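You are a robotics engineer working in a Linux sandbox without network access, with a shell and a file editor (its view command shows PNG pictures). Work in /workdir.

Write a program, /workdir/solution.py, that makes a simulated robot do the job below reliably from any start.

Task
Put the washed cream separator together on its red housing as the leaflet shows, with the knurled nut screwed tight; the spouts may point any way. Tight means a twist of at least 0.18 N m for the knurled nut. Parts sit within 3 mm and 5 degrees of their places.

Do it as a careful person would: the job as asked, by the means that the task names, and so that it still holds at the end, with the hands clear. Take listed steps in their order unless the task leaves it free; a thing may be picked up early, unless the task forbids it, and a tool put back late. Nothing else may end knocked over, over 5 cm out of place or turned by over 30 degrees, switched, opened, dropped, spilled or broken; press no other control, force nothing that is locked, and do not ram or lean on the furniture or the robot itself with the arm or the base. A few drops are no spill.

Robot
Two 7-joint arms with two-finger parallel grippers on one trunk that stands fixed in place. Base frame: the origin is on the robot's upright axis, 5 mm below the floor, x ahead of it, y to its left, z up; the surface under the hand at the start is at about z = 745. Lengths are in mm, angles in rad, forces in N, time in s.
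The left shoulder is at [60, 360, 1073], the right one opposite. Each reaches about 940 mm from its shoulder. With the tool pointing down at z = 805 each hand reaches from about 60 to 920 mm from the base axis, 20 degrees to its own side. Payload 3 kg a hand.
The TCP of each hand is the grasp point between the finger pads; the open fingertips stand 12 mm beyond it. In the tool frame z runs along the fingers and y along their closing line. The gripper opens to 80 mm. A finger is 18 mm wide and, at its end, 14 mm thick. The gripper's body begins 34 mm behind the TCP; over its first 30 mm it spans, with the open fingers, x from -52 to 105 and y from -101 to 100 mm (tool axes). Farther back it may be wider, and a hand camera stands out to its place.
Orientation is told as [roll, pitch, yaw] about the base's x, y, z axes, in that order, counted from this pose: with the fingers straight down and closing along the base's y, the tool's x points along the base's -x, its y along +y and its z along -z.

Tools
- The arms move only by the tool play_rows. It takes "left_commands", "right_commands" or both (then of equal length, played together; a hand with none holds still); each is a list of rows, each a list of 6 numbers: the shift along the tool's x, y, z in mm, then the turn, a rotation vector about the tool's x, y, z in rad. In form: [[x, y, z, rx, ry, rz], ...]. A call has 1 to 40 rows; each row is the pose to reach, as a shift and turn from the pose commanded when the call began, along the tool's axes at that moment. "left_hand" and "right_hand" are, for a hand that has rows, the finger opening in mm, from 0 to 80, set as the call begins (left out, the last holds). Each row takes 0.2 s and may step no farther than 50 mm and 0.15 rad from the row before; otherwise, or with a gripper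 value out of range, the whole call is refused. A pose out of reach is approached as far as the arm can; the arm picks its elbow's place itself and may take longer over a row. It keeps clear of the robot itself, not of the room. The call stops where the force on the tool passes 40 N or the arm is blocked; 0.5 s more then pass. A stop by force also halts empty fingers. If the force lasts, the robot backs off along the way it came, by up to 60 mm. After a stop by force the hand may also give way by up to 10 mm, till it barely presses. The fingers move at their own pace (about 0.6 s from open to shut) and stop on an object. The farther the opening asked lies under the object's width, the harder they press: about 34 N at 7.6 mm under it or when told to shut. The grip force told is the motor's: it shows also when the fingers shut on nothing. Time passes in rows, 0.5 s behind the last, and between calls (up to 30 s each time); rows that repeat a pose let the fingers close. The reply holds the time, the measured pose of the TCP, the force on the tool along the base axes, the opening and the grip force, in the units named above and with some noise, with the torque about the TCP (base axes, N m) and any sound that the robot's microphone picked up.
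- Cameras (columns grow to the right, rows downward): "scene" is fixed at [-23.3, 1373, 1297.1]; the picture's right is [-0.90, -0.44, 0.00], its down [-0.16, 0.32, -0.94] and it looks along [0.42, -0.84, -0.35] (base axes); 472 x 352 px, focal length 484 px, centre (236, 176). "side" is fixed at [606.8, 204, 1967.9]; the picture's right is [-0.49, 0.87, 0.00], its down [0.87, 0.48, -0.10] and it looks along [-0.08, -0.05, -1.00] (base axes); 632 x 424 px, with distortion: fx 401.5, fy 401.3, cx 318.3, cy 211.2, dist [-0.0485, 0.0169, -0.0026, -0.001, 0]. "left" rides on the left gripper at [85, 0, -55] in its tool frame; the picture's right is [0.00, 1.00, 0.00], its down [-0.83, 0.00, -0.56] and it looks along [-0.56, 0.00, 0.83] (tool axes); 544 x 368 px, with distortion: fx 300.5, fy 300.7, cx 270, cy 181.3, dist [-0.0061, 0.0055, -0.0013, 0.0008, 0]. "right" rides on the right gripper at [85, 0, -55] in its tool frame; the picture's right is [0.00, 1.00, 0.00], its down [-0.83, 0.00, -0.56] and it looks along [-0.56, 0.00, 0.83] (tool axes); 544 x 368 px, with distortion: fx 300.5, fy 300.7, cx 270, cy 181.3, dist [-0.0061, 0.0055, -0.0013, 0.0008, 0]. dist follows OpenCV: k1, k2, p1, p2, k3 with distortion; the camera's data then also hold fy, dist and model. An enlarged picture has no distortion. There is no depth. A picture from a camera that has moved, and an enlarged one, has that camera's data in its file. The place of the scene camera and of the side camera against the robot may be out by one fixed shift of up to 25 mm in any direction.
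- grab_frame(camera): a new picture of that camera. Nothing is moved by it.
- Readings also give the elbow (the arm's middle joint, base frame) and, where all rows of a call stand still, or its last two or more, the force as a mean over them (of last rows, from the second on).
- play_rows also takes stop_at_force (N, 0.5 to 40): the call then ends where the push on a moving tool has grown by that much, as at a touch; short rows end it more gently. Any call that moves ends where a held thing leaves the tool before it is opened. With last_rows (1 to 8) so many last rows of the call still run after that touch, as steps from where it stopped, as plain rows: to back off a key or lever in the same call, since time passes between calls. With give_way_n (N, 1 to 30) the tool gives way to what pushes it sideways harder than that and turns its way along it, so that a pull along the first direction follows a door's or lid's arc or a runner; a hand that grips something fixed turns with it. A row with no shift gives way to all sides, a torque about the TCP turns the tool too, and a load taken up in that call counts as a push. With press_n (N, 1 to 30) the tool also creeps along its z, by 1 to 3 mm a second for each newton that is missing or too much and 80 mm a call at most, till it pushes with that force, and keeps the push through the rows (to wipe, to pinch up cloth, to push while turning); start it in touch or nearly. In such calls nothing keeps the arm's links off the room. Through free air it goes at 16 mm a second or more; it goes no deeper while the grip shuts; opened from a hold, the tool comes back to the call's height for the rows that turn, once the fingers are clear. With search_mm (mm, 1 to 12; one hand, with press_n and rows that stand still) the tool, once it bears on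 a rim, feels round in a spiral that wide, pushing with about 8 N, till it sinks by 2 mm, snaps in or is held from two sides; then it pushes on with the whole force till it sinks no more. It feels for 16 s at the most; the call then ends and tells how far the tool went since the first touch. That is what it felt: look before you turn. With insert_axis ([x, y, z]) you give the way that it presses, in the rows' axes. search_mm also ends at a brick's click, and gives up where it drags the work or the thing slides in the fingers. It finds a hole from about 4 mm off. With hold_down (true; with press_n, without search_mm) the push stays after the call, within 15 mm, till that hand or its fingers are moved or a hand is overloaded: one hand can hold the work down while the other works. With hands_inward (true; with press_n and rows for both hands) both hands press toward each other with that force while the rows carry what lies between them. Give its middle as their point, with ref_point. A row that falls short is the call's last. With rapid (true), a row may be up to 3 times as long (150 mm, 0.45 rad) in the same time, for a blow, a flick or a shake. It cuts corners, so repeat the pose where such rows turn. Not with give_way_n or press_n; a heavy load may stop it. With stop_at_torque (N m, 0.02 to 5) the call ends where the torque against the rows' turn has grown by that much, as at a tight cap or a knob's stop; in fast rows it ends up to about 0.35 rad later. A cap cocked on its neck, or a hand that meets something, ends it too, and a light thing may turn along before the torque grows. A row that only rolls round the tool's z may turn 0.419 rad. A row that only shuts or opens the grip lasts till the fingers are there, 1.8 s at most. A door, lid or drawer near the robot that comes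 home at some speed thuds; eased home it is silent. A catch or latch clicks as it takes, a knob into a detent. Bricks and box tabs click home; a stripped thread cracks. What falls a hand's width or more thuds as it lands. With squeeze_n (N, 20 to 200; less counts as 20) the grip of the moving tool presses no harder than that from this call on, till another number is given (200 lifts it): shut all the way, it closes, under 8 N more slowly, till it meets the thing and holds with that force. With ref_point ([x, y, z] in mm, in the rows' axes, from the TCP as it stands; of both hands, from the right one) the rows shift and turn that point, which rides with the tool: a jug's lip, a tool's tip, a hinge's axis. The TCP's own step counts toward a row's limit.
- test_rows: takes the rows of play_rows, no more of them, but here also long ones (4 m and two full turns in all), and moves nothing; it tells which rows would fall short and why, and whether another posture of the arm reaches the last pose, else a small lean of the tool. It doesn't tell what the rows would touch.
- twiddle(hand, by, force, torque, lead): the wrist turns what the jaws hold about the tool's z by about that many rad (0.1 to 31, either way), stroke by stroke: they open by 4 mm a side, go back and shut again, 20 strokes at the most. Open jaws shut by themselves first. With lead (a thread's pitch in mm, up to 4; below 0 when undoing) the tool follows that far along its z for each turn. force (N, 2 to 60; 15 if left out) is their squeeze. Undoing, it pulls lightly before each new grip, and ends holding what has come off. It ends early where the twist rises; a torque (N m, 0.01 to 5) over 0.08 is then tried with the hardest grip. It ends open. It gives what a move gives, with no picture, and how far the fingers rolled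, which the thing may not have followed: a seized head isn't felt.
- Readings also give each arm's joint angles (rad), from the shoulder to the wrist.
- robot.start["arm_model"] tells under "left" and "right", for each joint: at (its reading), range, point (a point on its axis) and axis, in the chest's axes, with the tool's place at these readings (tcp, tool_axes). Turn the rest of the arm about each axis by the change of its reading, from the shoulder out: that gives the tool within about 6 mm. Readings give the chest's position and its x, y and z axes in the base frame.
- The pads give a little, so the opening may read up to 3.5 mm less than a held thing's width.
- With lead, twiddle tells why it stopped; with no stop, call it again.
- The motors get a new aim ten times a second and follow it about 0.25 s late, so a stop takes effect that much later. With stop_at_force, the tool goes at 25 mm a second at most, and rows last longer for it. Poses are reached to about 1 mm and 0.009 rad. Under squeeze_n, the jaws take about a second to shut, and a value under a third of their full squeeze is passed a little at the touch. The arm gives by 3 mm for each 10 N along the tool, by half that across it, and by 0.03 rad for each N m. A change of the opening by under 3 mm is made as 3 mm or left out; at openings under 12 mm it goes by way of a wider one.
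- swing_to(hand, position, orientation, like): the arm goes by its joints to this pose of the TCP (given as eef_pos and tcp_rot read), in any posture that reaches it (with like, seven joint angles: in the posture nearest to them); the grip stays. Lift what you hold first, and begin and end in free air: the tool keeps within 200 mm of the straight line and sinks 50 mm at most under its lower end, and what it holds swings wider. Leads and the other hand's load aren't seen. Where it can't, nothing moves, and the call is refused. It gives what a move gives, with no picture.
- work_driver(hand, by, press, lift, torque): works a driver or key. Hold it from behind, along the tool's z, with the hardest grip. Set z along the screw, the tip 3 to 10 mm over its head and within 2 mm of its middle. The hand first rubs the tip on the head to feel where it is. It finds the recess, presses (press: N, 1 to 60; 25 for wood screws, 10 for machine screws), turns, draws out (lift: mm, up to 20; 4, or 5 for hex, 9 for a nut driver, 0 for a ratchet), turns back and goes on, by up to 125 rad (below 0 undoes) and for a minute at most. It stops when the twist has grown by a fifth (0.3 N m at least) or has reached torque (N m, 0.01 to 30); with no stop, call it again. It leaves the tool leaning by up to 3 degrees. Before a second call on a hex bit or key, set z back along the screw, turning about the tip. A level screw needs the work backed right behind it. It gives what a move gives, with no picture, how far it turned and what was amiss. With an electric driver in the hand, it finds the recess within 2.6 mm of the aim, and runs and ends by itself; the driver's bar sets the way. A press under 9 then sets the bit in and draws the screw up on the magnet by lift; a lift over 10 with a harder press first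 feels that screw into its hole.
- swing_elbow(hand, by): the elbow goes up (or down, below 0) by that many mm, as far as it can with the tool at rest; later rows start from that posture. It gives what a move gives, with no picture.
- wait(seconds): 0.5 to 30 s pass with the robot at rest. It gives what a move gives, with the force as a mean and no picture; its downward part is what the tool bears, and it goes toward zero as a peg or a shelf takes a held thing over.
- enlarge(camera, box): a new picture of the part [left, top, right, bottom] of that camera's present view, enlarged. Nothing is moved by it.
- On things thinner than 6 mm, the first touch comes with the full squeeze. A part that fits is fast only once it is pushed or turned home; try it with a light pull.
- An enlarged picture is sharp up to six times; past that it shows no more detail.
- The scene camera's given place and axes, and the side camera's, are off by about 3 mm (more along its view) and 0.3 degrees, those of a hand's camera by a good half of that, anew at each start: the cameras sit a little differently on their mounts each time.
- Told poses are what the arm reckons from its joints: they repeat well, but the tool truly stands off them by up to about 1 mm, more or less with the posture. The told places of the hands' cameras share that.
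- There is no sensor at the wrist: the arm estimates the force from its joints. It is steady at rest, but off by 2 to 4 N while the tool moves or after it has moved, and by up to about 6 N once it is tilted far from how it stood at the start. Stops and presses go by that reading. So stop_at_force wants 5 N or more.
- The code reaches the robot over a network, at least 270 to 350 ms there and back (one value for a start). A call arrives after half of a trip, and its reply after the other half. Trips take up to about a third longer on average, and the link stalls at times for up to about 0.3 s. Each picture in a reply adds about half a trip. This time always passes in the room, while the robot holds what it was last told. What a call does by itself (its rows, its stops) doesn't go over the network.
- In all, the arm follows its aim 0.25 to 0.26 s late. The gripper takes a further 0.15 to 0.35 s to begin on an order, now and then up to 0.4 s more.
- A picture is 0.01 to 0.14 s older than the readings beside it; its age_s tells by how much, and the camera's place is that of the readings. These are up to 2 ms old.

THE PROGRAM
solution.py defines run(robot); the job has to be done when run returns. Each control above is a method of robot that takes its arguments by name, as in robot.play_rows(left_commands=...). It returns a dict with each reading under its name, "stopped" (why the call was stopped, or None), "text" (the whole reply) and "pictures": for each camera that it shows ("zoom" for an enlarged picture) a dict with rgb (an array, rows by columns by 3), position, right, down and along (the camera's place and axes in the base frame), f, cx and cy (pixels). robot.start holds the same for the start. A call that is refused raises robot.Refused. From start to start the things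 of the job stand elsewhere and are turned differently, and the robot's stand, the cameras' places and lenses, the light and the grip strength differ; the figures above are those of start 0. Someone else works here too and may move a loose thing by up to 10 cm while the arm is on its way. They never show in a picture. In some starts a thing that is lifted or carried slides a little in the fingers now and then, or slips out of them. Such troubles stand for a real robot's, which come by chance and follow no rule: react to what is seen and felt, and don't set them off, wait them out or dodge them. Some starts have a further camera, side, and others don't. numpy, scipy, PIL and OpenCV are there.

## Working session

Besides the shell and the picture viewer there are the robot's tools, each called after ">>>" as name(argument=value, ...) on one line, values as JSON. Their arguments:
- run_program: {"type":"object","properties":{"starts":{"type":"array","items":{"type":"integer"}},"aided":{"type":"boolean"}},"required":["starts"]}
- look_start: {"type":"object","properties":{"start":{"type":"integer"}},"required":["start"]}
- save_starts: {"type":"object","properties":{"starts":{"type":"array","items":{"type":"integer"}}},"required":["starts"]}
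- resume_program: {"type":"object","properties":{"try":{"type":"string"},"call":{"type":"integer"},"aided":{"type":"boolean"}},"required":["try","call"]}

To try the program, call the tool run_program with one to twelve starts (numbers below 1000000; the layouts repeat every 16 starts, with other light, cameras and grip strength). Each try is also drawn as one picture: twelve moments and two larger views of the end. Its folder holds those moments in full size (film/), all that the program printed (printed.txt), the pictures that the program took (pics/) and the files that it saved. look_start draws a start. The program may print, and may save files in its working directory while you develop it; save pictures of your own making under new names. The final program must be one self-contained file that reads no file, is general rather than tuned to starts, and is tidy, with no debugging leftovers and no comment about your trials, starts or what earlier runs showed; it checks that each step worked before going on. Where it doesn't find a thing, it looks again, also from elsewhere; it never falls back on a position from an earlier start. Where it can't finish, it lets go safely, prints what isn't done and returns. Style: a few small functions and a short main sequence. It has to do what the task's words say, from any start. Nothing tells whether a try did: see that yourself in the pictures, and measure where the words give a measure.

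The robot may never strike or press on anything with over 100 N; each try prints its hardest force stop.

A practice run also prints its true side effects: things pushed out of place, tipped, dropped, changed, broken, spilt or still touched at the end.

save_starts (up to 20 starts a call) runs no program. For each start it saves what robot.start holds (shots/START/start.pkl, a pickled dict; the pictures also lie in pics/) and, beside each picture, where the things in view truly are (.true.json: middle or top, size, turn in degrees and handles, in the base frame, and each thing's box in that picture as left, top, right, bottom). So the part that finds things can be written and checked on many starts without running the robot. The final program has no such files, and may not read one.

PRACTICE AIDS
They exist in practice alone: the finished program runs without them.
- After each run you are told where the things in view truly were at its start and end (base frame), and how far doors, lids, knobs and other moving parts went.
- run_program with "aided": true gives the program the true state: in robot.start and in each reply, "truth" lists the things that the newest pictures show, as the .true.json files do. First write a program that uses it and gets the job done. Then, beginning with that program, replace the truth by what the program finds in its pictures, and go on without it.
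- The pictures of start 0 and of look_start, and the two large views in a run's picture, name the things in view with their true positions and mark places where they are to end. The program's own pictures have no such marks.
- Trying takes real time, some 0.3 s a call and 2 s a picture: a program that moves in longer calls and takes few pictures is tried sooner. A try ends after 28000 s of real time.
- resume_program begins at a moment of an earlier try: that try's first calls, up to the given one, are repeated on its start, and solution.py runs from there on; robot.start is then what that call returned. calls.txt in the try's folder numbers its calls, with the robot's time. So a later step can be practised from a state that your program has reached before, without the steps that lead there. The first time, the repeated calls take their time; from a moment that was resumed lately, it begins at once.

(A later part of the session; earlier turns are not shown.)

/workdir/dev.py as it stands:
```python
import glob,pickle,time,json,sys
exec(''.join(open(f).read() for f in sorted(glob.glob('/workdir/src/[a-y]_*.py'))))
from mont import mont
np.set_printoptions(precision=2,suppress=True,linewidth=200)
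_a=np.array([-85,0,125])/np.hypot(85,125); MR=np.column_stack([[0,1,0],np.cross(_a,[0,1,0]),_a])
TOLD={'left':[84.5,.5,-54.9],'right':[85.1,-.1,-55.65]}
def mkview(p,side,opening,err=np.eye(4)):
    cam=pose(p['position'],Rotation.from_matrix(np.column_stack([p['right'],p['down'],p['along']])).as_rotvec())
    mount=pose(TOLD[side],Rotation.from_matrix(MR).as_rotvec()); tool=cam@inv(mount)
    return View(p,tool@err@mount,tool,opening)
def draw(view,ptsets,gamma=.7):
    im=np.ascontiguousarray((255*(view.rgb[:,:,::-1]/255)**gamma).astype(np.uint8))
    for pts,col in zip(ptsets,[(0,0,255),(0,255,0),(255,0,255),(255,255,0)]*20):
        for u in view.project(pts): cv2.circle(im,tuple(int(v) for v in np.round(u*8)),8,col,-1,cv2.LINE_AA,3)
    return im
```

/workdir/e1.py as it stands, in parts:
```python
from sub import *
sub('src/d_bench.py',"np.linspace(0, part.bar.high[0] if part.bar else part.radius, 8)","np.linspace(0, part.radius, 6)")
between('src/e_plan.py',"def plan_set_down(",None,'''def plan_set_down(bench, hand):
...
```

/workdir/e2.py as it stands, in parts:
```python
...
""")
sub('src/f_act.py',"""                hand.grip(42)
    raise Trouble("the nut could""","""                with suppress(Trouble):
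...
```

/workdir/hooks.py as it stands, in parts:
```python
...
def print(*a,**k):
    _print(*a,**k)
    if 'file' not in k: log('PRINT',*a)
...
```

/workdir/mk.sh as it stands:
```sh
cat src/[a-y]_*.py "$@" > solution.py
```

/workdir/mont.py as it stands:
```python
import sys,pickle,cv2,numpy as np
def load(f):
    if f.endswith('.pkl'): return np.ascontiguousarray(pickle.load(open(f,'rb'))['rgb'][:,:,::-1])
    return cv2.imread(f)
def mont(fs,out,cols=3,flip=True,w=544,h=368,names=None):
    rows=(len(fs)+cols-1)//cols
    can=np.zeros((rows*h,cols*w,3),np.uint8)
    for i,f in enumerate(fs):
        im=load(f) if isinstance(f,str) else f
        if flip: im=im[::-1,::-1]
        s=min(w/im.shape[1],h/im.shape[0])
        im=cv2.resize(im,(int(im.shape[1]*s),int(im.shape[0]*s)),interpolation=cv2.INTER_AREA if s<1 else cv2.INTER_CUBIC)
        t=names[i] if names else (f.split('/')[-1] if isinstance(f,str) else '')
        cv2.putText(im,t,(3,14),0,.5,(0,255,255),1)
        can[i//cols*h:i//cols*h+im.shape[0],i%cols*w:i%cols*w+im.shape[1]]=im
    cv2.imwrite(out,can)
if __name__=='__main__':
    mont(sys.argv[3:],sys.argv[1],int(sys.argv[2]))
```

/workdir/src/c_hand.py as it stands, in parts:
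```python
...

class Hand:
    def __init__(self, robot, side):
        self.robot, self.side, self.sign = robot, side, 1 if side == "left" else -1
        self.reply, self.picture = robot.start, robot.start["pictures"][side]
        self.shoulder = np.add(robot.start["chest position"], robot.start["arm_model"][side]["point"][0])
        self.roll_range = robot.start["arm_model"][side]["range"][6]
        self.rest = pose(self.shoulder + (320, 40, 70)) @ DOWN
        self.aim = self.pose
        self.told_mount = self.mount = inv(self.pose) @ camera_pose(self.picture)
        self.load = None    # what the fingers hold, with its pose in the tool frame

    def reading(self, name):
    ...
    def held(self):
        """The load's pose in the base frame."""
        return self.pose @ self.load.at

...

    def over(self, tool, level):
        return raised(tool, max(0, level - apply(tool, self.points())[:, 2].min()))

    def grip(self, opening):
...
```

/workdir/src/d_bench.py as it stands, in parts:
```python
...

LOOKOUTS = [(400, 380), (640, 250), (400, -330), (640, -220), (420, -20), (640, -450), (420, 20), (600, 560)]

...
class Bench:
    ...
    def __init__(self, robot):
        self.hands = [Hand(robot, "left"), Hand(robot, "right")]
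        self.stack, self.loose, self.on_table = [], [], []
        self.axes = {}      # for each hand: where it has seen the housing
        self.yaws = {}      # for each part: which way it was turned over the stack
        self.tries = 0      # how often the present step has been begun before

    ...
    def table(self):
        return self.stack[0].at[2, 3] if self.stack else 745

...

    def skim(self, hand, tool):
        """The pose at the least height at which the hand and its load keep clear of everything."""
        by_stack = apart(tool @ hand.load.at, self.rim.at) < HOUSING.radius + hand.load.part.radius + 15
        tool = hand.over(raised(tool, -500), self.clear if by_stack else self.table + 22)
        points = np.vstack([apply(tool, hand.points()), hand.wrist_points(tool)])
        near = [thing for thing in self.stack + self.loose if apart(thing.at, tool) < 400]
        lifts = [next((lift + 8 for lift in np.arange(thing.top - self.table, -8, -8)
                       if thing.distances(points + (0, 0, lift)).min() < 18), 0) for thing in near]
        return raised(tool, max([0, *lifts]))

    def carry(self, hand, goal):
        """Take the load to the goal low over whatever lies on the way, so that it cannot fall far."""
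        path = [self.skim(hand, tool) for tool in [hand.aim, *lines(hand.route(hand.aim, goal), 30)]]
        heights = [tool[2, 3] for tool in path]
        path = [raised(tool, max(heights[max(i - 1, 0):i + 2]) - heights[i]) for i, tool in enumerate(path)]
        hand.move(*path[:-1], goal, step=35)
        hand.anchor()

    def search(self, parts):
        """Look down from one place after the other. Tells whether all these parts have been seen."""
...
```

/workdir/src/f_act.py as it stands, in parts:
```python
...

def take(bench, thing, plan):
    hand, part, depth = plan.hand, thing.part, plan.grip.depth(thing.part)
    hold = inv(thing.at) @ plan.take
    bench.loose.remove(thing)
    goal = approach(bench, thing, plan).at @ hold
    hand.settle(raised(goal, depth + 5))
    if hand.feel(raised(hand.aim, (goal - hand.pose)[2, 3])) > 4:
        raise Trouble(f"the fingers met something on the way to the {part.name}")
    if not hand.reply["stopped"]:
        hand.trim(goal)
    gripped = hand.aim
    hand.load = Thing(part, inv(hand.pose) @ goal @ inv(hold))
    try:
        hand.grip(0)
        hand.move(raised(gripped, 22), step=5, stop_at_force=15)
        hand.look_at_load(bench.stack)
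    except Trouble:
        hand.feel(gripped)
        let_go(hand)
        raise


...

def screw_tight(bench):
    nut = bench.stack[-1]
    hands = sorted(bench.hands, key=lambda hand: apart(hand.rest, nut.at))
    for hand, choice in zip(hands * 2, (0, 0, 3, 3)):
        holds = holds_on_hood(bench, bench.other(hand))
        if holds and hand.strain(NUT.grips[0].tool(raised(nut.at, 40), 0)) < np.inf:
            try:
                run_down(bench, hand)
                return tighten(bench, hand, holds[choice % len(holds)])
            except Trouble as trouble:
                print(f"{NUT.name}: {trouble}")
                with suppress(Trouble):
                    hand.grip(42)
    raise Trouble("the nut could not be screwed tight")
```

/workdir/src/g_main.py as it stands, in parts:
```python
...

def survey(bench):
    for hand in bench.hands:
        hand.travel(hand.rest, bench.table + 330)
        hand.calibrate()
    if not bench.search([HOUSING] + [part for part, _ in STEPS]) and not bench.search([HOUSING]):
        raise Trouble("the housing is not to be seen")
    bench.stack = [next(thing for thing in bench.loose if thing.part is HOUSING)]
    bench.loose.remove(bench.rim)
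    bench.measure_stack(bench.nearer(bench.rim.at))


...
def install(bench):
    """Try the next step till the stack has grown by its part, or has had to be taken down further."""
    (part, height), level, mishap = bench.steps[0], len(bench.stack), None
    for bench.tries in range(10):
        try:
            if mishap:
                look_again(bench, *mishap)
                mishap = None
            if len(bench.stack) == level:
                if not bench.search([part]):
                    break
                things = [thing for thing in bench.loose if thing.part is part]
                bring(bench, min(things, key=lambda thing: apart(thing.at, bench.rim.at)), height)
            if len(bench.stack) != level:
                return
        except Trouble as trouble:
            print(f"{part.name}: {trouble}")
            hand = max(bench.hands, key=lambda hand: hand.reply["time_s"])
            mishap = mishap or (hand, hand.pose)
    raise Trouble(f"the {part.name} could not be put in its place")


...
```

View /workdir/runs/034_start100/film.png

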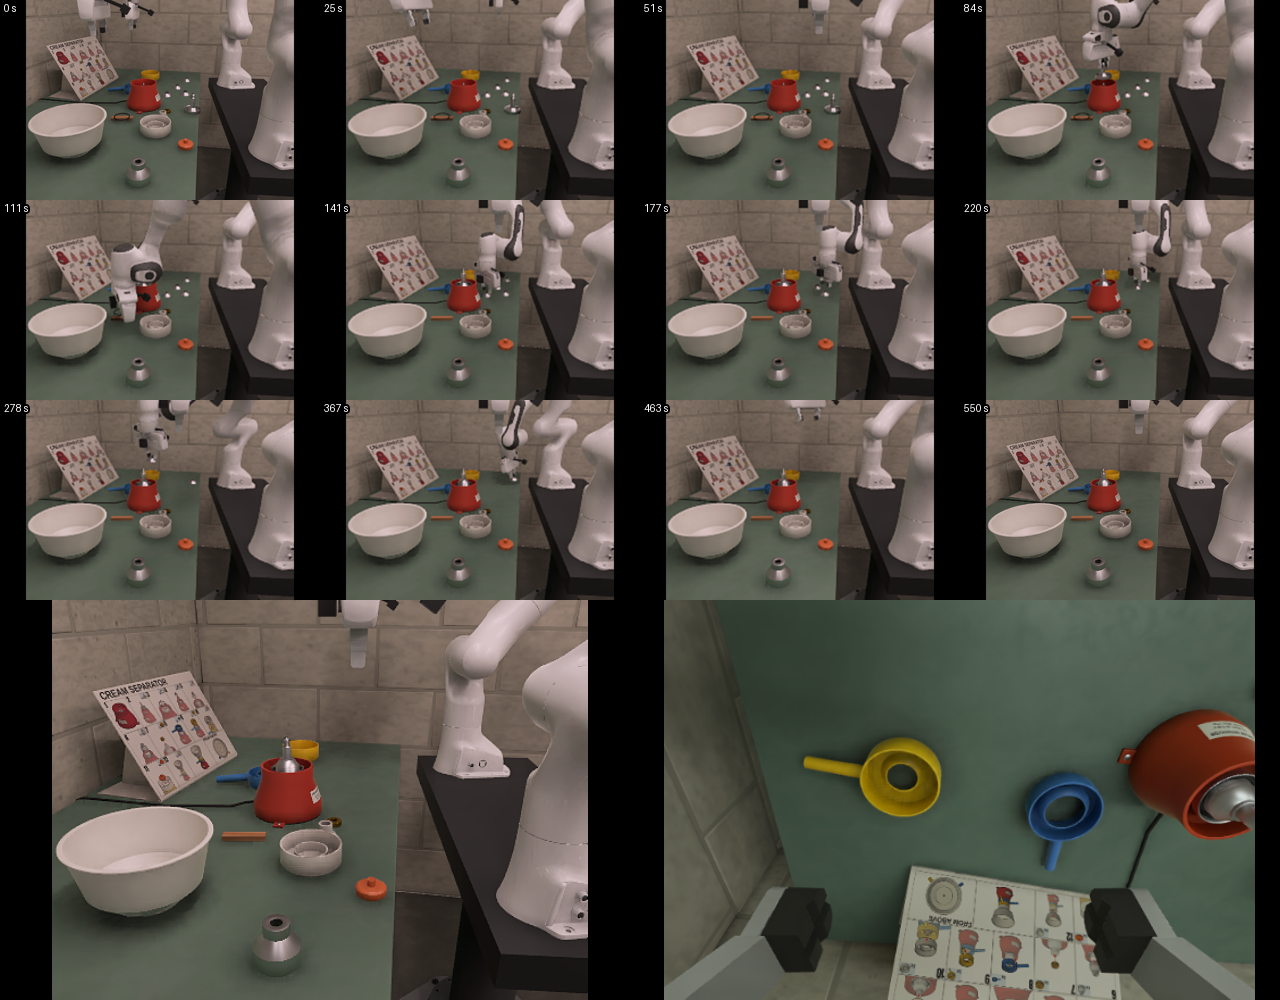

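```bash
cd /workdir && ls runs/034_start100 | head; ls runs/034_start100/pics | wc -l; cut -c1-220 runs/034_start100/calls.txt | sed -n '1,5p'; grep -n "left the tool" runs/034_start100/calls.txt | cut -c1-300; cat resume.py; cat sv.py; cat t6.py | head -60
```

```text
calls.txt
film
film.png
pics
printed.txt
solution.py
274
1 2.6 s play_rows
2 4.4 s play_rows
3 4.7 s enlarge
4 7.6 s play_rows
5 9.4 s play_rows

def resumed(robot):
    robot.start.setdefault("arm_model",{'left': {'at': [0.06981, -0.07906, 0.04154, 1.97309, 0.00489, 1.24704, 0.10873], 'range': [[-2.86234, 2.86234], [-1.72788, 1.72788], [-2.86234, 2.86234], [0.10472, 3.03687], [-2.86234, 2.86234], [-0.57596, 3.12414], [-3.64774, 2.07694]], 'point': [[60.0, 360.0, 0.0], [60.0, 360.0, 0.0], [35.1, 361.7, 315.0], [116.9, 352.6, 321.5], [504.8, 309.4, 277.7], [504.8, 309.4, 277.7], [592.3, 299.6, 170.8]], 'axis': [[0.0, 0.0, -1.0], [0.0697, 0.9976, 0.0], [0.0787, -0.0055, -0.9969], [0.111, 0.9938, 0.0033], [-0.9424, 0.1042, 0.3178], [0.1094, 0.994, -0.0014], [-0.0003, 0.0014, 1.0]], 'slides': [False, False, False, False, False, False, False], 'tcp': [592.3, 299.5, 70.8], 'tool_axes': [[-1.0, 0.001, -0.0003], [0.001, 1.0, -0.0014], [0.0003, -0.0014, -1.0]]}, 'right': {'at': [0.09128, -0.01937, 0.0672, 2.15618, 0.0014, 1.00461, 0.15865], 'range': [[-2.86234, 2.86234], [-1.72788, 1.72788], [-2.86234, 2.86234], [0.10472, 3.03687], [-2.86234, 2.86234], [-0.57596, 3.12414], [-3.64774, 2.07694]], 'point': [[60.0, -360.0, 0.0], [60.0, -360.0, 0.0], [53.9, -360.6, 315.9], [135.4, -347.5, 317.5], [499.1, -289.6, 181.2], [499.1, -289.6, 181.2], [586.1, -275.8, 74.2]], 'axis': [[0.0, 0.0, 1.0], [-0.0911, 0.9958, 0.0], [-0.0192, -0.0018, 0.9998], [-0.1577, 0.9875, -0.0013], [0.8335, 0.1324, -0.5364], [-0.157, 0.9876, -0.0001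], [0.0001, -0.0001, -1.0]], 'slides': [False, False, False, False, False, False, False], 'tcp': [586.1, -275.8, -25.8], 'tool_axes': [[-1.0, 0.001, -0.0001], [0.001, 1.0, -0.0001], [0.0001, -0.0001, -1.0]]}}); robot.start.setdefault("chest position",[0,0,1073.]); robot.start.setdefault("pictures",{})
    r=robot.wait(seconds=0.5)
    for k,v in r.items():
        if k!="pictures": robot.start[k]=v
    for s in("left","right"): robot.start["pictures"][s]=robot.grab_frame(camera=s)["pictures"][s]
    return Bench(robot)
from dev import *
BY={p.name:p for p in globals().copy().values() if isinstance(p,Part)}
def lv(f):
    d=pickle.load(open(f,'rb')); return View(d['pic'],d['camera'],d['tool'],d['opening']),[Thing(BY[n],a) for n,a in d['bodies']]
def get(run,n): return lv(glob.glob(f'/workdir/runs/{run}/v{int(n):03d}*')[0])
def overlay(v,b): return draw(v,[apply(t.at,rim_points(v,t)[0][::3]) for t in b],0.85)
if __name__=='__main__':
    ims=[];names=[]
    for a in sys.argv[1:]:
        if '_' in a: run_=a; continue
        ims.append(overlay(*get(run_,a))); names.append(run_+' '+a)
    big=len(ims)<=6
    mont(ims,'pics/m1.png',min(len(ims),3 if big else 4),names=names,w=544 if big else 400,h=368 if big else 272)
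from dev import *
from PIL import Image
def wides(run,first=0):
    for f in sorted(glob.glob(f'runs/{run}/pics/*_zoom.json')):
        j=json.load(open(f)); n=int(f.split('/')[-1][:3])
        if n>=first and j['f']<420:
            j['rgb']=np.array(Image.open(f[:-4]+'png').convert('RGB'))
            yield n,mkview(j,'left',80)
if __name__=='__main__':
  ims=[]
  for run,first,p in(('021_start11',55,(633,72,764)),):
    for n,v in wides(run,first):
        u=v.project(np.array(p,float)).astype(int)
        if 50<u[0]<490 and 40<u[1]<328: ims.append(cv2.resize(v.rgb[u[1]-40:u[1]+40,u[0]-50:u[0]+50,::-1],None,fx=4,fy=4,interpolation=cv2.INTER_CUBIC)); print(n)
  cv2.imwrite('pics/m1.png',np.hstack(ims[:4]))
```

```bash
cd /workdir && python - <<'E'
import json,glob,numpy as np
for f in sorted(glob.glob('runs/034_start100/pics/*_zoom.json')):
    j=json.load(open(f)); n=int(f.split('/')[-1][:3])
    if n>45: print(n, round(j['f']), np.round(j['position']), {k:j[k] for k in j if k in('time_s',)}, end=' | ')
E
echo; awk '{printf "%s:%s:%s ", $1,$2,substr($4,1,4)}' runs/034_start100/calls.txt | cut -c900-4200; cat dev.py
```

```text
46 593 [251. 139. 936.] {} | 53 405 [251. 140. 885.] {} | 56 322 [ 464.   75. 1001.] {} | 63 404 [464.  73. 958.] {} | 67 526 [ 464.   72. 1043.] {} | 70 715 [507. 188. 867.] {} | 80 598 [507. 189. 845.] {} | 82 326 [ 490.  109. 1008.] {} | 87 601 [490. 110. 941.] {} | 91 457 [491. 112. 993.] {} | 97 738 [ 360. -161.  869.] {} | 108 595 [ 359. -162.  855.] {} | 110 336 [ 466.  -29. 1032.] {} | 119 586 [466. -29. 952.] {} | 122 447 [466. -29. 999.] {} | 126 745 [ 266. -192.  870.] {} | 135 597 [ 265. -193.  854.] {} | 137 337 [ 465.  -30. 1030.] {} | 145 595 [465. -30. 953.] {} | 149 453 [ 465.  -30. 1000.] {} | 152 745 [ 295. -270.  869.] {} |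 161 595 [ 295. -271.  854.] {} | 167 300 [ 450.  -42. 1022.] {} | 168 553 [ 450.  -42. 1022.] {} | 170 300 [ 502.  -77. 1022.] {} | 171 564 [ 502.  -77. 1022.] {} | 174 300 [ 427.   16. 1022.] {} | 175 544 [ 427.   16. 1022.] {} | 177 300 [ 348.  -84. 1224.] {} | 178 1654 [ 348.  -84. 1224.] {} | 180 752 [ 237. -377.  877.] {} | 183 749 [ 242. -382.  878.] {} | 191 580 [ 240. -381.  863.] {} | 195 352 [ 484.  -40. 1038.] {} | 199 580 [484. -40. 960.] {} | 202 450 [ 484.  -40. 1006.] {} | 208 300 [ 332.  378. 1223.] {} | 209 1549 [ 332.  378. 1223.] {} | 211 300 [ 573.  264. 1224.] {} | 216 300 [ 332. -336. 1224.] {} | 217 1668 [ 332. -336. 1224.] {} | 218 1652 [ 332. -336. 1224.] {} | 220 300 [ 319. -329. 1224.] {} | 221 1652 [ 319. -329. 1224.] {} | 222 1661 [ 319. -329. 1224.] {} | 223 1671 [ 319. -329. 1224.] {} | 226 300 [ 317. -315. 1224.] {} | 227 1662 [ 317. -314. 1224.] {} | 228 1659 [ 317. -314. 1224.] {} | 230 300 [ 313. -294. 1222.] {} | 231 1650 [ 313. -294. 1222.] {} | 233 1666 [ 313. -294. 1222.] {} | 235 766 [ 224. -319.  892.] {} | 246 558 [ 225. -319.  876.] {} | 251 300 [ 450.  -42. 1029.] {} | 252 565 [ 450.  -42. 1029.] {} | 254 300 [ 503.  -76. 1028.] {} | 255 570 [ 503.  -76. 1028.] {} | 258 300 [ 427.   15. 1029.] {} | 259 557 [ 427.   15. 1029.] {} | 261 300 [ 350.  -73. 1223.] {} | 262 1676 [ 350.  -73. 1223.] {} | 266 300 [ 332.  377. 1223.] {} | 267 1533 [ 331.  377. 1223.] {} | 270 300 [ 573.  263. 1222.] {} | 274 300 [ 331. -336. 1223.] {} | 275 1661 [ 331. -336. 1223.] {} | 276 1662 [ 331. -336. 1223.] {} | 278 300 [ 574. -236. 1225.] {} | 279 1661 [ 573. -236. 1225.] {} | 280 1664 [ 573. -236. 1225.] {} | 281 1650 [ 573. -236. 1225.] {} | 282 1656 [ 573. -236. 1225.] {} | 285 300 [ 370.  -68. 1225.] {} | 286 1659 [ 370.  -68. 1225.] {} | 287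 1654 [ 370.  -68. 1225.] {} | 289 300 [ 572. -370. 1224.] {} | 290 1666 [ 572. -370. 1224.] {} | 291 1665 [ 572. -370. 1224.] {} | 292 1666 [ 572. -370. 1224.] {} | 293 1666 [ 572. -370. 1224.] {} | 297 300 [ 372.   68. 1222.] {} | 298 1656 [ 372.   68. 1222.] {} | 301 300 [ 535.  538. 1224.] {} | 303 300 [ 384.  286. 1223.] {} | 304 1650 [ 384.  286. 1223.] {} | 306 300 [ 563.  185. 1223.] {} | 307 1654 [ 563.  185. 1223.] {} | 312 300 [ 383. -366. 1224.] {} | 313 1664 [ 383. -366. 1224.] {} | 315 300 [ 591. -335. 1224.] {} | 316 1666 [ 591. -335. 1224.] {} | 317 1664 [ 591. -335. 1224.] {} | 318 1661 [ 591. -335. 1224.] {} | 319 1656 [ 591. -335. 1224.] {} | 321 300 [ 410. -163. 1224.] {} | 322 1659 [ 410. -163. 1224.] {} | 323 1657 [ 410. -163. 1224.] {} | 324 1658 [ 410. -163. 1224.] {} | 327 300 [ 594. -359. 1224.] {} | 328 1664 [ 594. -359. 1224.] {} | 329 1665 [ 594. -359. 1224.] {} | 330 1666 [ 594. -359. 1224.] {} | 331 1656 [ 594. -359. 1224.] {} | 333 300 [ 412. -127. 1224.] {} | 334 1659 [ 412. -127. 1224.] {} | 335 1675 [ 412. -127. 1224.] {} | 336 1657 [ 412. -127. 1224.] {} | 337 1676 [ 412. -127. 1224.] {} | 342 300 [ 583.  440. 1222.] {} | 
126.5:play 71:128.3:play 72:128.6:enla 73:130.6:play 74:133.6:play 75:135.4:swin 76:138.8:play 77:139.1:enla 78:140.9:play 79:142.1:play 80:143.8:play 81:145.0:play 82:146.2:play 83:147.4:play 84:149.0:play 85:151.0:play 86:151.3:enla 87:156.1:play 88:156.4:enla 89:157.9:play 90:159.1:play 91:160.2:play 92:161.4:play 93:166.7:play 94:167.6:play 95:167.9:enla 96:170.0:play 97:171.8:play 98:172.1:enla 99:174.0:play 100:177.2:play 101:177.4:enla 102:179.2:play 103:180.4:play 104:181.6:play 105:182.8:play 106:184.6:play 107:186.8:play 108:188.8:play 109:189.1:enla 110:194.1:play 111:194.4:enla 112:195.9:play 113:197.1:play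 114:198.3:play 115:199.5:play 116:204.7:play 117:205.7:play 118:206.0:enla 119:208.0:play 120:209.8:play 121:210.1:enla 122:211.9:play 123:215.3:play 124:215.6:enla 125:217.4:play 126:218.6:play 127:219.7:play 128:220.9:play 129:222.7:play 130:224.5:play 131:226.5:play 132:226.8:enla 133:231.5:play 134:233.3:play 135:235.1:play 136:236.7:play 137:237.0:enla 138:237.4:enla 139:241.2:play 140:241.5:enla 141:242.0:enla 142:246.6:play 143:246.9:enla 144:247.4:enla 145:251.3:play 146:251.6:enla 147:253.3:enla 148:258.9:play 149:259.2:enla 150:260.6:play 151:260.9:enla 152:262.7:play 153:263.9:play 154:265.1:play 155:266.3:play 156:268.1:play 157:269.9:play 158:271.9:play 159:272.2:enla 160:277.8:play 161:279.2:play 162:279.5:enla 163:281.0:play 164:286.2:play 165:287.2:play 166:287.5:enla 167:289.6:play 168:291.4:play 169:291.7:enla 170:293.3:play 171:296.3:play 172:298.9:swin 173:300.5:play 174:300.8:enla 175:302.5:enla 176:308.2:play 177:308.5:enla 178:312.3:play 179:314.1:swin 180:315.7:play 181:316.0:enla 182:317.8:enla 183:319.3:enla 184:324.5:play 185:324.8:enla 186:326.6:enla 187:327.7:enla 188:328.8:enla 189:334.8:play 190:335.1:enla 191:336.7:enla 192:339.1:enla 193:345.2:play 194:345.5:enla 195:347.2:enla 196:348.4:enla 197:353.3:play 198:353.6:enla 199:355.4:play 200:356.6:play 201:357.8:play 202:359.6:play 203:360.8:play 204:361.9:play 205:363.1:play 206:364.9:play 207:366.9:play 208:367.2:enla 209:373.8:play 210:375.6:play 211:377.4:play 212:379.2:play 213:379.5:enla 214:379.9:enla 215:383.6:play 216:383.9:enla 217:384.4:enla 218:388.9:play 219:389.1:enla 220:389.6:enla 221:393.5:play 222:393.8:enla 223:395.5:enla 224:399.1:play 225:404.6:swin 226:406.2:play 227:406.5:enla 228:408.1:enla 229:413.5:play 230:413.8:enla 231:417.3:play 232:419.2:swin 233:420.8:play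 234:421.0:enla 235:422.8:enla 236:423.9:enla 237:427.0:play 238:427.3:enla 239:428.9:enla 240:431.4:enla 241:433.1:enla 242:434.9:enla 243:438.2:play 244:438.5:enla 245:440.3:enla 246:441.4:enla 247:445.4:play 248:445.7:enla 249:447.4:enla 250:449.8:enla 251:451.6:enla 252:453.3:enla 253:456.0:play 254:457.7:swin 255:460.7:play 256:461.0:enla 257:462.8:enla 258:468.1:play 259:468.4:enla 260:472.6:play 261:472.9:enla 262:474.6:enla 263:477.6:play 264:477.9:enla 265:479.7:enla 266:484.4:play 267:486.2:swin 268:488.0:play 269:488.3:enla 270:489.9:enla 271:493.6:play 272:493.9:enla 273:495.6:enla 274:498.1:enla 275:499.8:enla 276:501.7:enla 277:505.2:play 278:505.5:enla 279:507.3:enla 280:509.9:enla 281:511.7:enla 282:516.0:play 283:516.2:enla 284:518.1:enla 285:520.8:enla 286:522.8:enla 287:524.1:enla 288:527.7:play 289:528.0:enla 290:529.9:enla 291:532.6:enla 292:
import glob,pickle,time,json,sys
exec(''.join(open(f).read() for f in sorted(glob.glob('/workdir/src/[a-y]_*.py'))))
from mont import mont
np.set_printoptions(precision=2,suppress=True,linewidth=200)
_a=np.array([-85,0,125])/np.hypot(85,125); MR=np.column_stack([[0,1,0],np.cross(_a,[0,1,0]),_a])
TOLD={'left':[84.5,.5,-54.9],'right':[85.1,-.1,-55.65]}
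def mkview(p,side,opening,err=np.eye(4)):
    cam=pose(p['position'],Rotation.from_matrix(np.column_stack([p['right'],p['down'],p['along']])).as_rotvec())
    mount=pose(TOLD[side],Rotation.from_matrix(MR).as_rotvec()); tool=cam@inv(mount)
    return View(p,tool@err@mount,tool,opening)
def draw(view,ptsets,gamma=.7):
    im=np.ascontiguousarray((255*(view.rgb[:,:,::-1]/255)**gamma).astype(np.uint8))
    for pts,col in zip(ptsets,[(0,0,255),(0,255,0),(255,0,255),(255,255,0)]*20):
        for u in view.project(pts): cv2.circle(im,tuple(int(v) for v in np.round(u*8)),8,col,-1,cv2.LINE_AA,3)
    return im
```

```bash
cd /workdir && python - <<'E'
from mont import mont
import cv2
ns=[177,216,220,235,246,251,261,274]
mont([cv2.imread(f'runs/034_start100/pics/{n:03d}_zoom.png') for n in ns],'pics/m1.png',4,names=[str(n) for n in ns],w=400,h=272)
E
```

```text
(no output)
```

View /workdir/pics/m1.png

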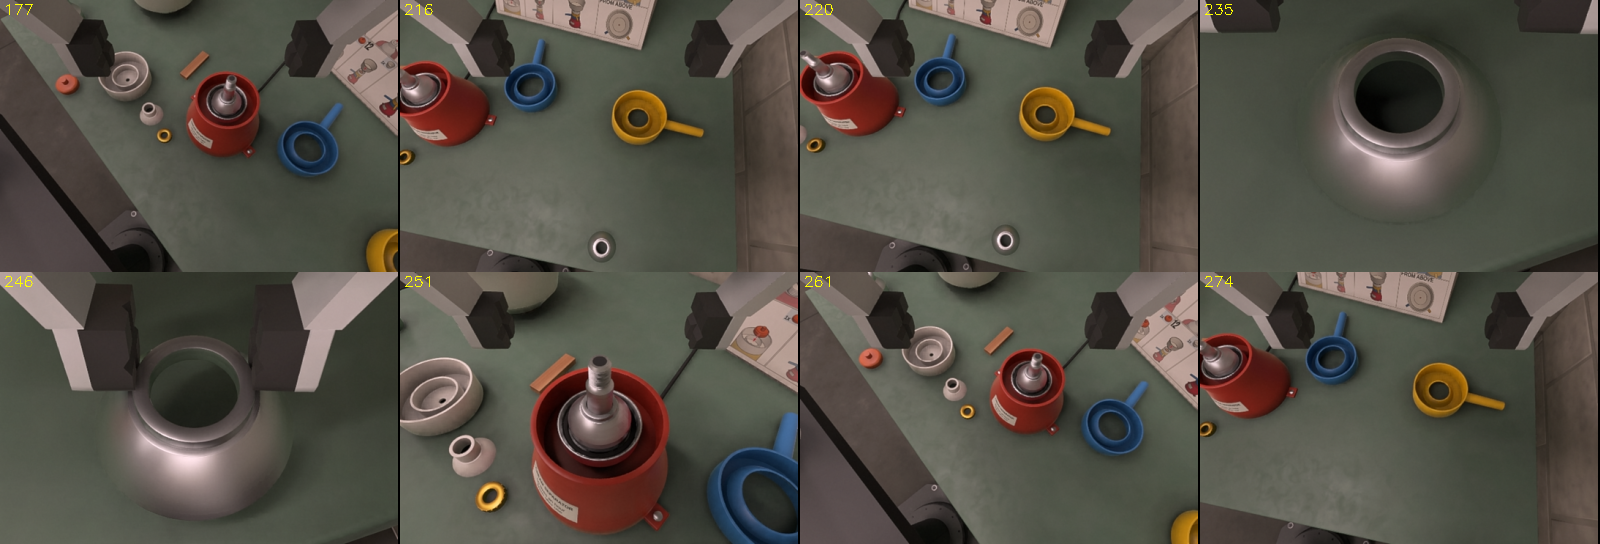

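```bash
cd /workdir && ls runs | sed 's/_.*//' | uniq -c | tail -14 | tr '\n' ' '; python - <<'E'
import glob,re,collections,numpy as np
car=collections.Counter(); sl=collections.defaultdict(list); out=collections.Counter()
for f in sorted(glob.glob('runs/0[23]*/log.txt')):
    r=f.split('/')[1]
    if r[:3] in('029','028','030'): continue
    L=open(f).read().splitlines(); prev=None
    for l in L:
        m=re.search(r'v\d+ look_at_load<(\w+) (.+?) \[(.*?)\] tilt (\S+) d \[(.*?)\] q (\S+)',l)
        if m:
            v=l.split()[1]
            who,name=m[1],m[2]; d=np.array(m[5].split(),float); q=float(m[6])
            if who=='take' and prev!=v: car[name]+=1
            if who!='take' and q>0.8 and (np.linalg.norm(d)>1.6 or float(m[4])>3) and who in('line_up','set_down'): sl[name].append((r[:3]+'_'+r.split('start')[1],tuple(d),float(m[4])))
            prev=v
        if 'PRINT' in l and ('left the tool' in l or 'not held' in l): out[l.split('PRINT ')[1].split(':')[0]]+=1
for k in car:
    print(k,car[k],'out',out[k],'slides',len(sl[k]))
    print('    ',' '.join(f"{a}:{np.array(b).round(1).tolist()}/{c}" for a,b,c in sl[k][:9]))
E
```

```text
      8 021      12 022       1 023      12 024       1 025       1 026       1 027       6 028       4 029       1 030       1 031      12 032      12 033      12 034 bowl base 70 out 3 slides 0
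     
rubber ring 67 out 0 slides 7
     022_19:[0.9, -0.7, -2.7]/2.9 022_22:[1.7, 0.2, -1.1]/0.5 022_28:[0.9, -1.1, -1.0]/0.4 024_31:[1.8, 0.5, -1.1]/0.4 024_33:[0.0, -0.9, -1.7]/1.7 032_50:[0.5, 1.1, -8.1]/14.3 033_63:[1.9, 0.5, -1.0]/0.6
cone disc 274 out 13 slides 1
     020_13:[-0.1, -0.2, -2.3]/0.2
necked disc 63 out 0 slides 1
     020_10:[-0.3, -0.1, -2.7]/0.6
bowl hood 64 out 1 slides 0
     
knurled nut 73 out 2 slides 0
     
skim milk spout 62 out 0 slides 1
     021_10:[-0.1, -0.5, -4.4]/0.7
cream spout 77 out 5 slides 0
     
float chamber 62 out 0 slides 2
     020_15:[-0.3, 0.2, -5.5]/0.5 024_33:[-0.1, 0.0, -3.8]/0.2
float 66 out 1 slides 8
     022_24:[-0.0, 0.1, -3.8]/0.1 024_43:[-0.0, 0.1, -0.0]/9.0 024_43:[1.7, -1.1, -0.5]/0.3 024_43:[2.9, -3.2, -1.4]/0.1 024_43:[2.3, -2.8, -1.2]/0.3 024_43:[-0.6, 0.1, 0.4]/4.2 024_43:[1.6, -2.4, -0.8]/0.4 024_43:[1.8, -3.4, -1.2]/0.2
milk tank 57 out 0 slides 1
     022_28:[2.7, -0.8, -1.8]/1.7
```

```bash
cd /workdir && python - <<'E'
import glob,re,collections,numpy as np
dz=collections.defaultdict(list)
for f in sorted(glob.glob('runs/0[23]*/log.txt')):
    r=f.split('/')[1]
    if r[:3] in('029','028','030'): continue
    for l in open(f):
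        m=re.search(r'v\d+ look_at_load<(\w+) (.+?) \[(.*?)\] tilt (\S+) d \[(.*?)\] q (\S+) op (\S+)',l)
        if m and m[2] in('cone disc','necked disc') and float(m[6])>.8: dz[m[2],m[1]].append((float(m[5].split()[2]),float(m[4]),float(m[7])))
for k,v in dz.items(): print(k,len(v),*[np.percentile(np.array(v)[:,i],[0,5,50,95,100]).round(1) for i in range(3)])
E
grep -h -B6 -A3 "passed its limit" runs/032_start46/log.txt runs/032_start51/log.txt | cut -c1-330 | head -30
```

```text
('cone disc', 'take') 274 [-2.  -0.8  0.4  0.8  1.7] [0.1 0.2 0.4 0.8 0.9] [27.3 27.5 27.9 28.3 28.4]
('cone disc', 'line_up') 292 [-2.3 -0.2  0.   0.1  0.2] [0.  0.1 0.4 0.7 1.1] [27.3 27.5 27.9 28.3 28.4]
('cone disc', 'lower_on_seat') 282 [-1.5 -0.2 -0.1  0.1  0.3] [0.  0.1 0.5 2.1 6.1] [27.3 27.5 27.9 28.3 28.5]
('necked disc', 'take') 63 [-0.6 -0.2  0.2  0.8  1.5] [0.  0.1 0.3 0.8 1.3] [27.9 28.  28.3 28.8 28.9]
('necked disc', 'line_up') 74 [-2.7 -0.2  0.   0.1  0.1] [0.1 0.1 0.3 0.5 0.6] [27.8 28.  28.4 28.8 28.9]
('necked disc', 'lower_on_seat') 63 [-0.6 -0.2 -0.1  0.1  0.1] [0.  0.1 0.2 0.6 0.8] [27.8 28.  28.3 28.8 28.9]
  231   v42 scan<look_again necked disc [ 480.4 -713.4  729.4] tilt 0.0 d [  5.7  -7.8 -15.4] q 0.68 op 79.9
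  231   v42 scan<look_again bowl hood [ 464.9 -677.7  735.8] tilt 0.0 d [-0.4 -1.8 -9. ] q 0.19 op 79.9
  231 SCAN (np.float64(340.9), np.float64(-615.7)) 10 cpu 43
  231 PLAN cone disc [ 413.4 -535.4] ('right', 'cost 0.29', 'rolls 0.25 0.25', 'lean 0.00')
  244   v43 approach<take cone disc [ 412.4 -535.3  744.4] tilt 0.0 d [-0.9  0.1  2.2] q 0.88 op 41.9
  253   feel left 0.6 [-0.  -0.4 -0.3]  [ 0.2  1.9 -1.4]
  254 TROUBLE right stopped in row 1 (right hand): the force on the tool passed its limit at 40 N (the readings are from after the stop); the commanded pose is now the measured one [ 412.6 -535.   773.2] goal [ 412.5 -534.8  773.5] [-0.5  1.7 -2. ] 28.1 [-0.9  0.3  0.3  2.7 -0.6  0.2  0.7]
  256   feel left 0.4 [ 0.  -0.3 -0.3]  [-0.6  1.8 -2. ]
  260 PRINT cone disc: stopped in row 1 (right hand): the force on the tool passed its limit at 40 N (the readings are from after the stop); the commanded pose is now the measured one
  265   v44 scan<look_again cone disc [ 413.5 -535.1  742.3] tilt 0.0 d [ 0.5  1.4 -2.6] q 0.91 op 79.9
  265   v44 scan<look_again necked disc [ 413.4 -534.8  742.9] tilt 0.0 d [ 2.9 -4.2 -1.9] q 0.50 op 79.9
  265   v44 scan<look_again bowl hood [ 404.6 -513.9  743.5] tilt 0.0 d [ 0.1  0.2 -1.3] q 0.26 op 79.9
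--
  304   v64 check_seat<bring rubber ring [ 718.5 -113.6  829.5] tilt 0.4 d [ 0.5 -0.2 -0.8] q 0.89 op 12.3
  304 SEAT rubber ring True cpu 116
  304 PLAN cone disc [ 582.4 -298.1] ('right', 'cost 0.20', 'rolls 0.00 0.00', 'lean 0.00')
  310   fold left took 1.9 None [-0.2 -0.2  0.2] [-0.  -0.8 -0.1  2.6 -0.   1.3 -0.1]
  315   v65 approach<take cone disc [ 581.8 -300.   730.3] tilt 0.0 d [-0.6 -1.9 -0. ] q 0.95 op 42.8
  321   feel left 0.2 [0.3 0.2 0.2]  [ 2.  -0.5 -0.8]
  324 TROUBLE right stopped in row 1 (right hand): the force on the tool passed its limit at 40 N (the readings are from after the stop); the commanded pose is now the measured one [ 582.2 -299.3  758.7] goal [ 582.  -300.   758.5] [1.5 1.2 0. ] 27.7 [ 0.1  0.5  0.   2.3 -0.1  0.3  0. ]
  328   feel left 0.1 [-0.1  0.2  0.1]  [-2.3  0.   0. ]
  331 PRINT cone disc: stopped in row 1 (right hand): the force on the tool passed its limit at 40 N (the readings are from after the stop); the commanded pose is now the measured one
  336   v66 scan<look_again cream spout [ 666.  -500.4  729.8] tilt 0.0 d [ 0.5  0.9 -1.5] q 0.97 op 79.6
  336   v66 scan<look_again float chamber [ 665.7 -500.2  732.3] tilt 0.0 d [-4.7  2.1  1. ] q 0.66 op 79.6
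  336   v67 scan<look_again cone disc [ 582.3 -297.9  729.9] tilt 0.0 d [ 1.1 -0.4 -1.4] q 0.82 op 79.6
```

```bash
cd /workdir && python - <<'E'
def sub(f,a,b):
    s=open('src/'+f).read(); assert s.count(a)==1,(f,a,s.count(a)); open('src/'+f,'w').write(s.replace(a,b))
sub('d_bench.py','LOOKOUTS = [(400','ROUGH_TABLE = 745   # only to begin the search with: the housing\'s foot gives the true height\n\n# Places to look down on, which between them cover what the hands can reach.\nLOOKOUTS = [(400')
sub('d_bench.py','if self.stack else 745','if self.stack else ROUGH_TABLE')
sub('d_bench.py','def skim(self','def lowered(self')
sub('d_bench.py','self.skim(hand','self.lowered(hand')
sub('d_bench.py','''        self.stack, self.loose, self.on_table = [], [], []
''','''        self.stack, self.loose = [], []
        self.on_table = []  # where things have been seen standing: there the table is sure to be
''')
sub('c_hand.py','''class Hand:
    def __init__''','''class Hand:
    """One arm with its gripper and camera. `aim` is the pose last commanded, `pose` the measured one."""

    def __init__''')
sub('c_hand.py','''    def over(self, tool, level):
''','''    def over(self, tool, level):
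        """The pose, raised till the hand and its load are over that level."""
''')
sub('f_act.py','''def take(bench, thing, plan):
''','''def take(bench, thing, plan):
    """Grip the thing, lift it a little and see that it is held."""
''')
sub('f_act.py','''def screw_tight(bench):
''','''def screw_tight(bench):
    """Run the nut down and tighten it; failing that, with the hands swapped or from another side."""
''')
sub('g_main.py','''def survey(bench):
''','''def survey(bench):
    """Calibrate the hand cameras, then find the housing and the parts."""
''')
sub('g_main.py','''                if not bench.search([part]):
                    break''','''                if not bench.search([part]):
                    print(f"{part.name}: it is nowhere to be seen standing on the table")
                    break''')
E
sh mk.sh && python - <<'E'
import ast,re,collections
s=open('/workdir/solution.py').read(); t=ast.parse(s)
words=collections.Counter(re.findall(r'\w+',s))
names=[n.name for n in ast.walk(t) if isinstance(n,(ast.FunctionDef,ast.ClassDef))]+[a.asname or a.name for n in ast.walk(t) if isinstance(n,(ast.Import,ast.ImportFrom)) for a in n.names]+[n.id for n in ast.walk(t) if isinstance(n,ast.Name) and isinstance(n.ctx,ast.Store)]
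print('unused:',[n for n in set(names) if words[n]<2]); print('longest line',max(map(len,s.splitlines())),'lines',len(s.splitlines()))
print(sorted([(n.end_lineno-n.lineno+1,n.name) for n in ast.walk(t) if isinstance(n,ast.FunctionDef)])[-5:])
exec(s,{'__name__':'__main__'})
E
```

```text
unused: []
longest line 120 lines 1250
[(19, 'candidates'), (21, 'install'), (21, 'take'), (25, 'scan'), (28, 'tighten')]
```

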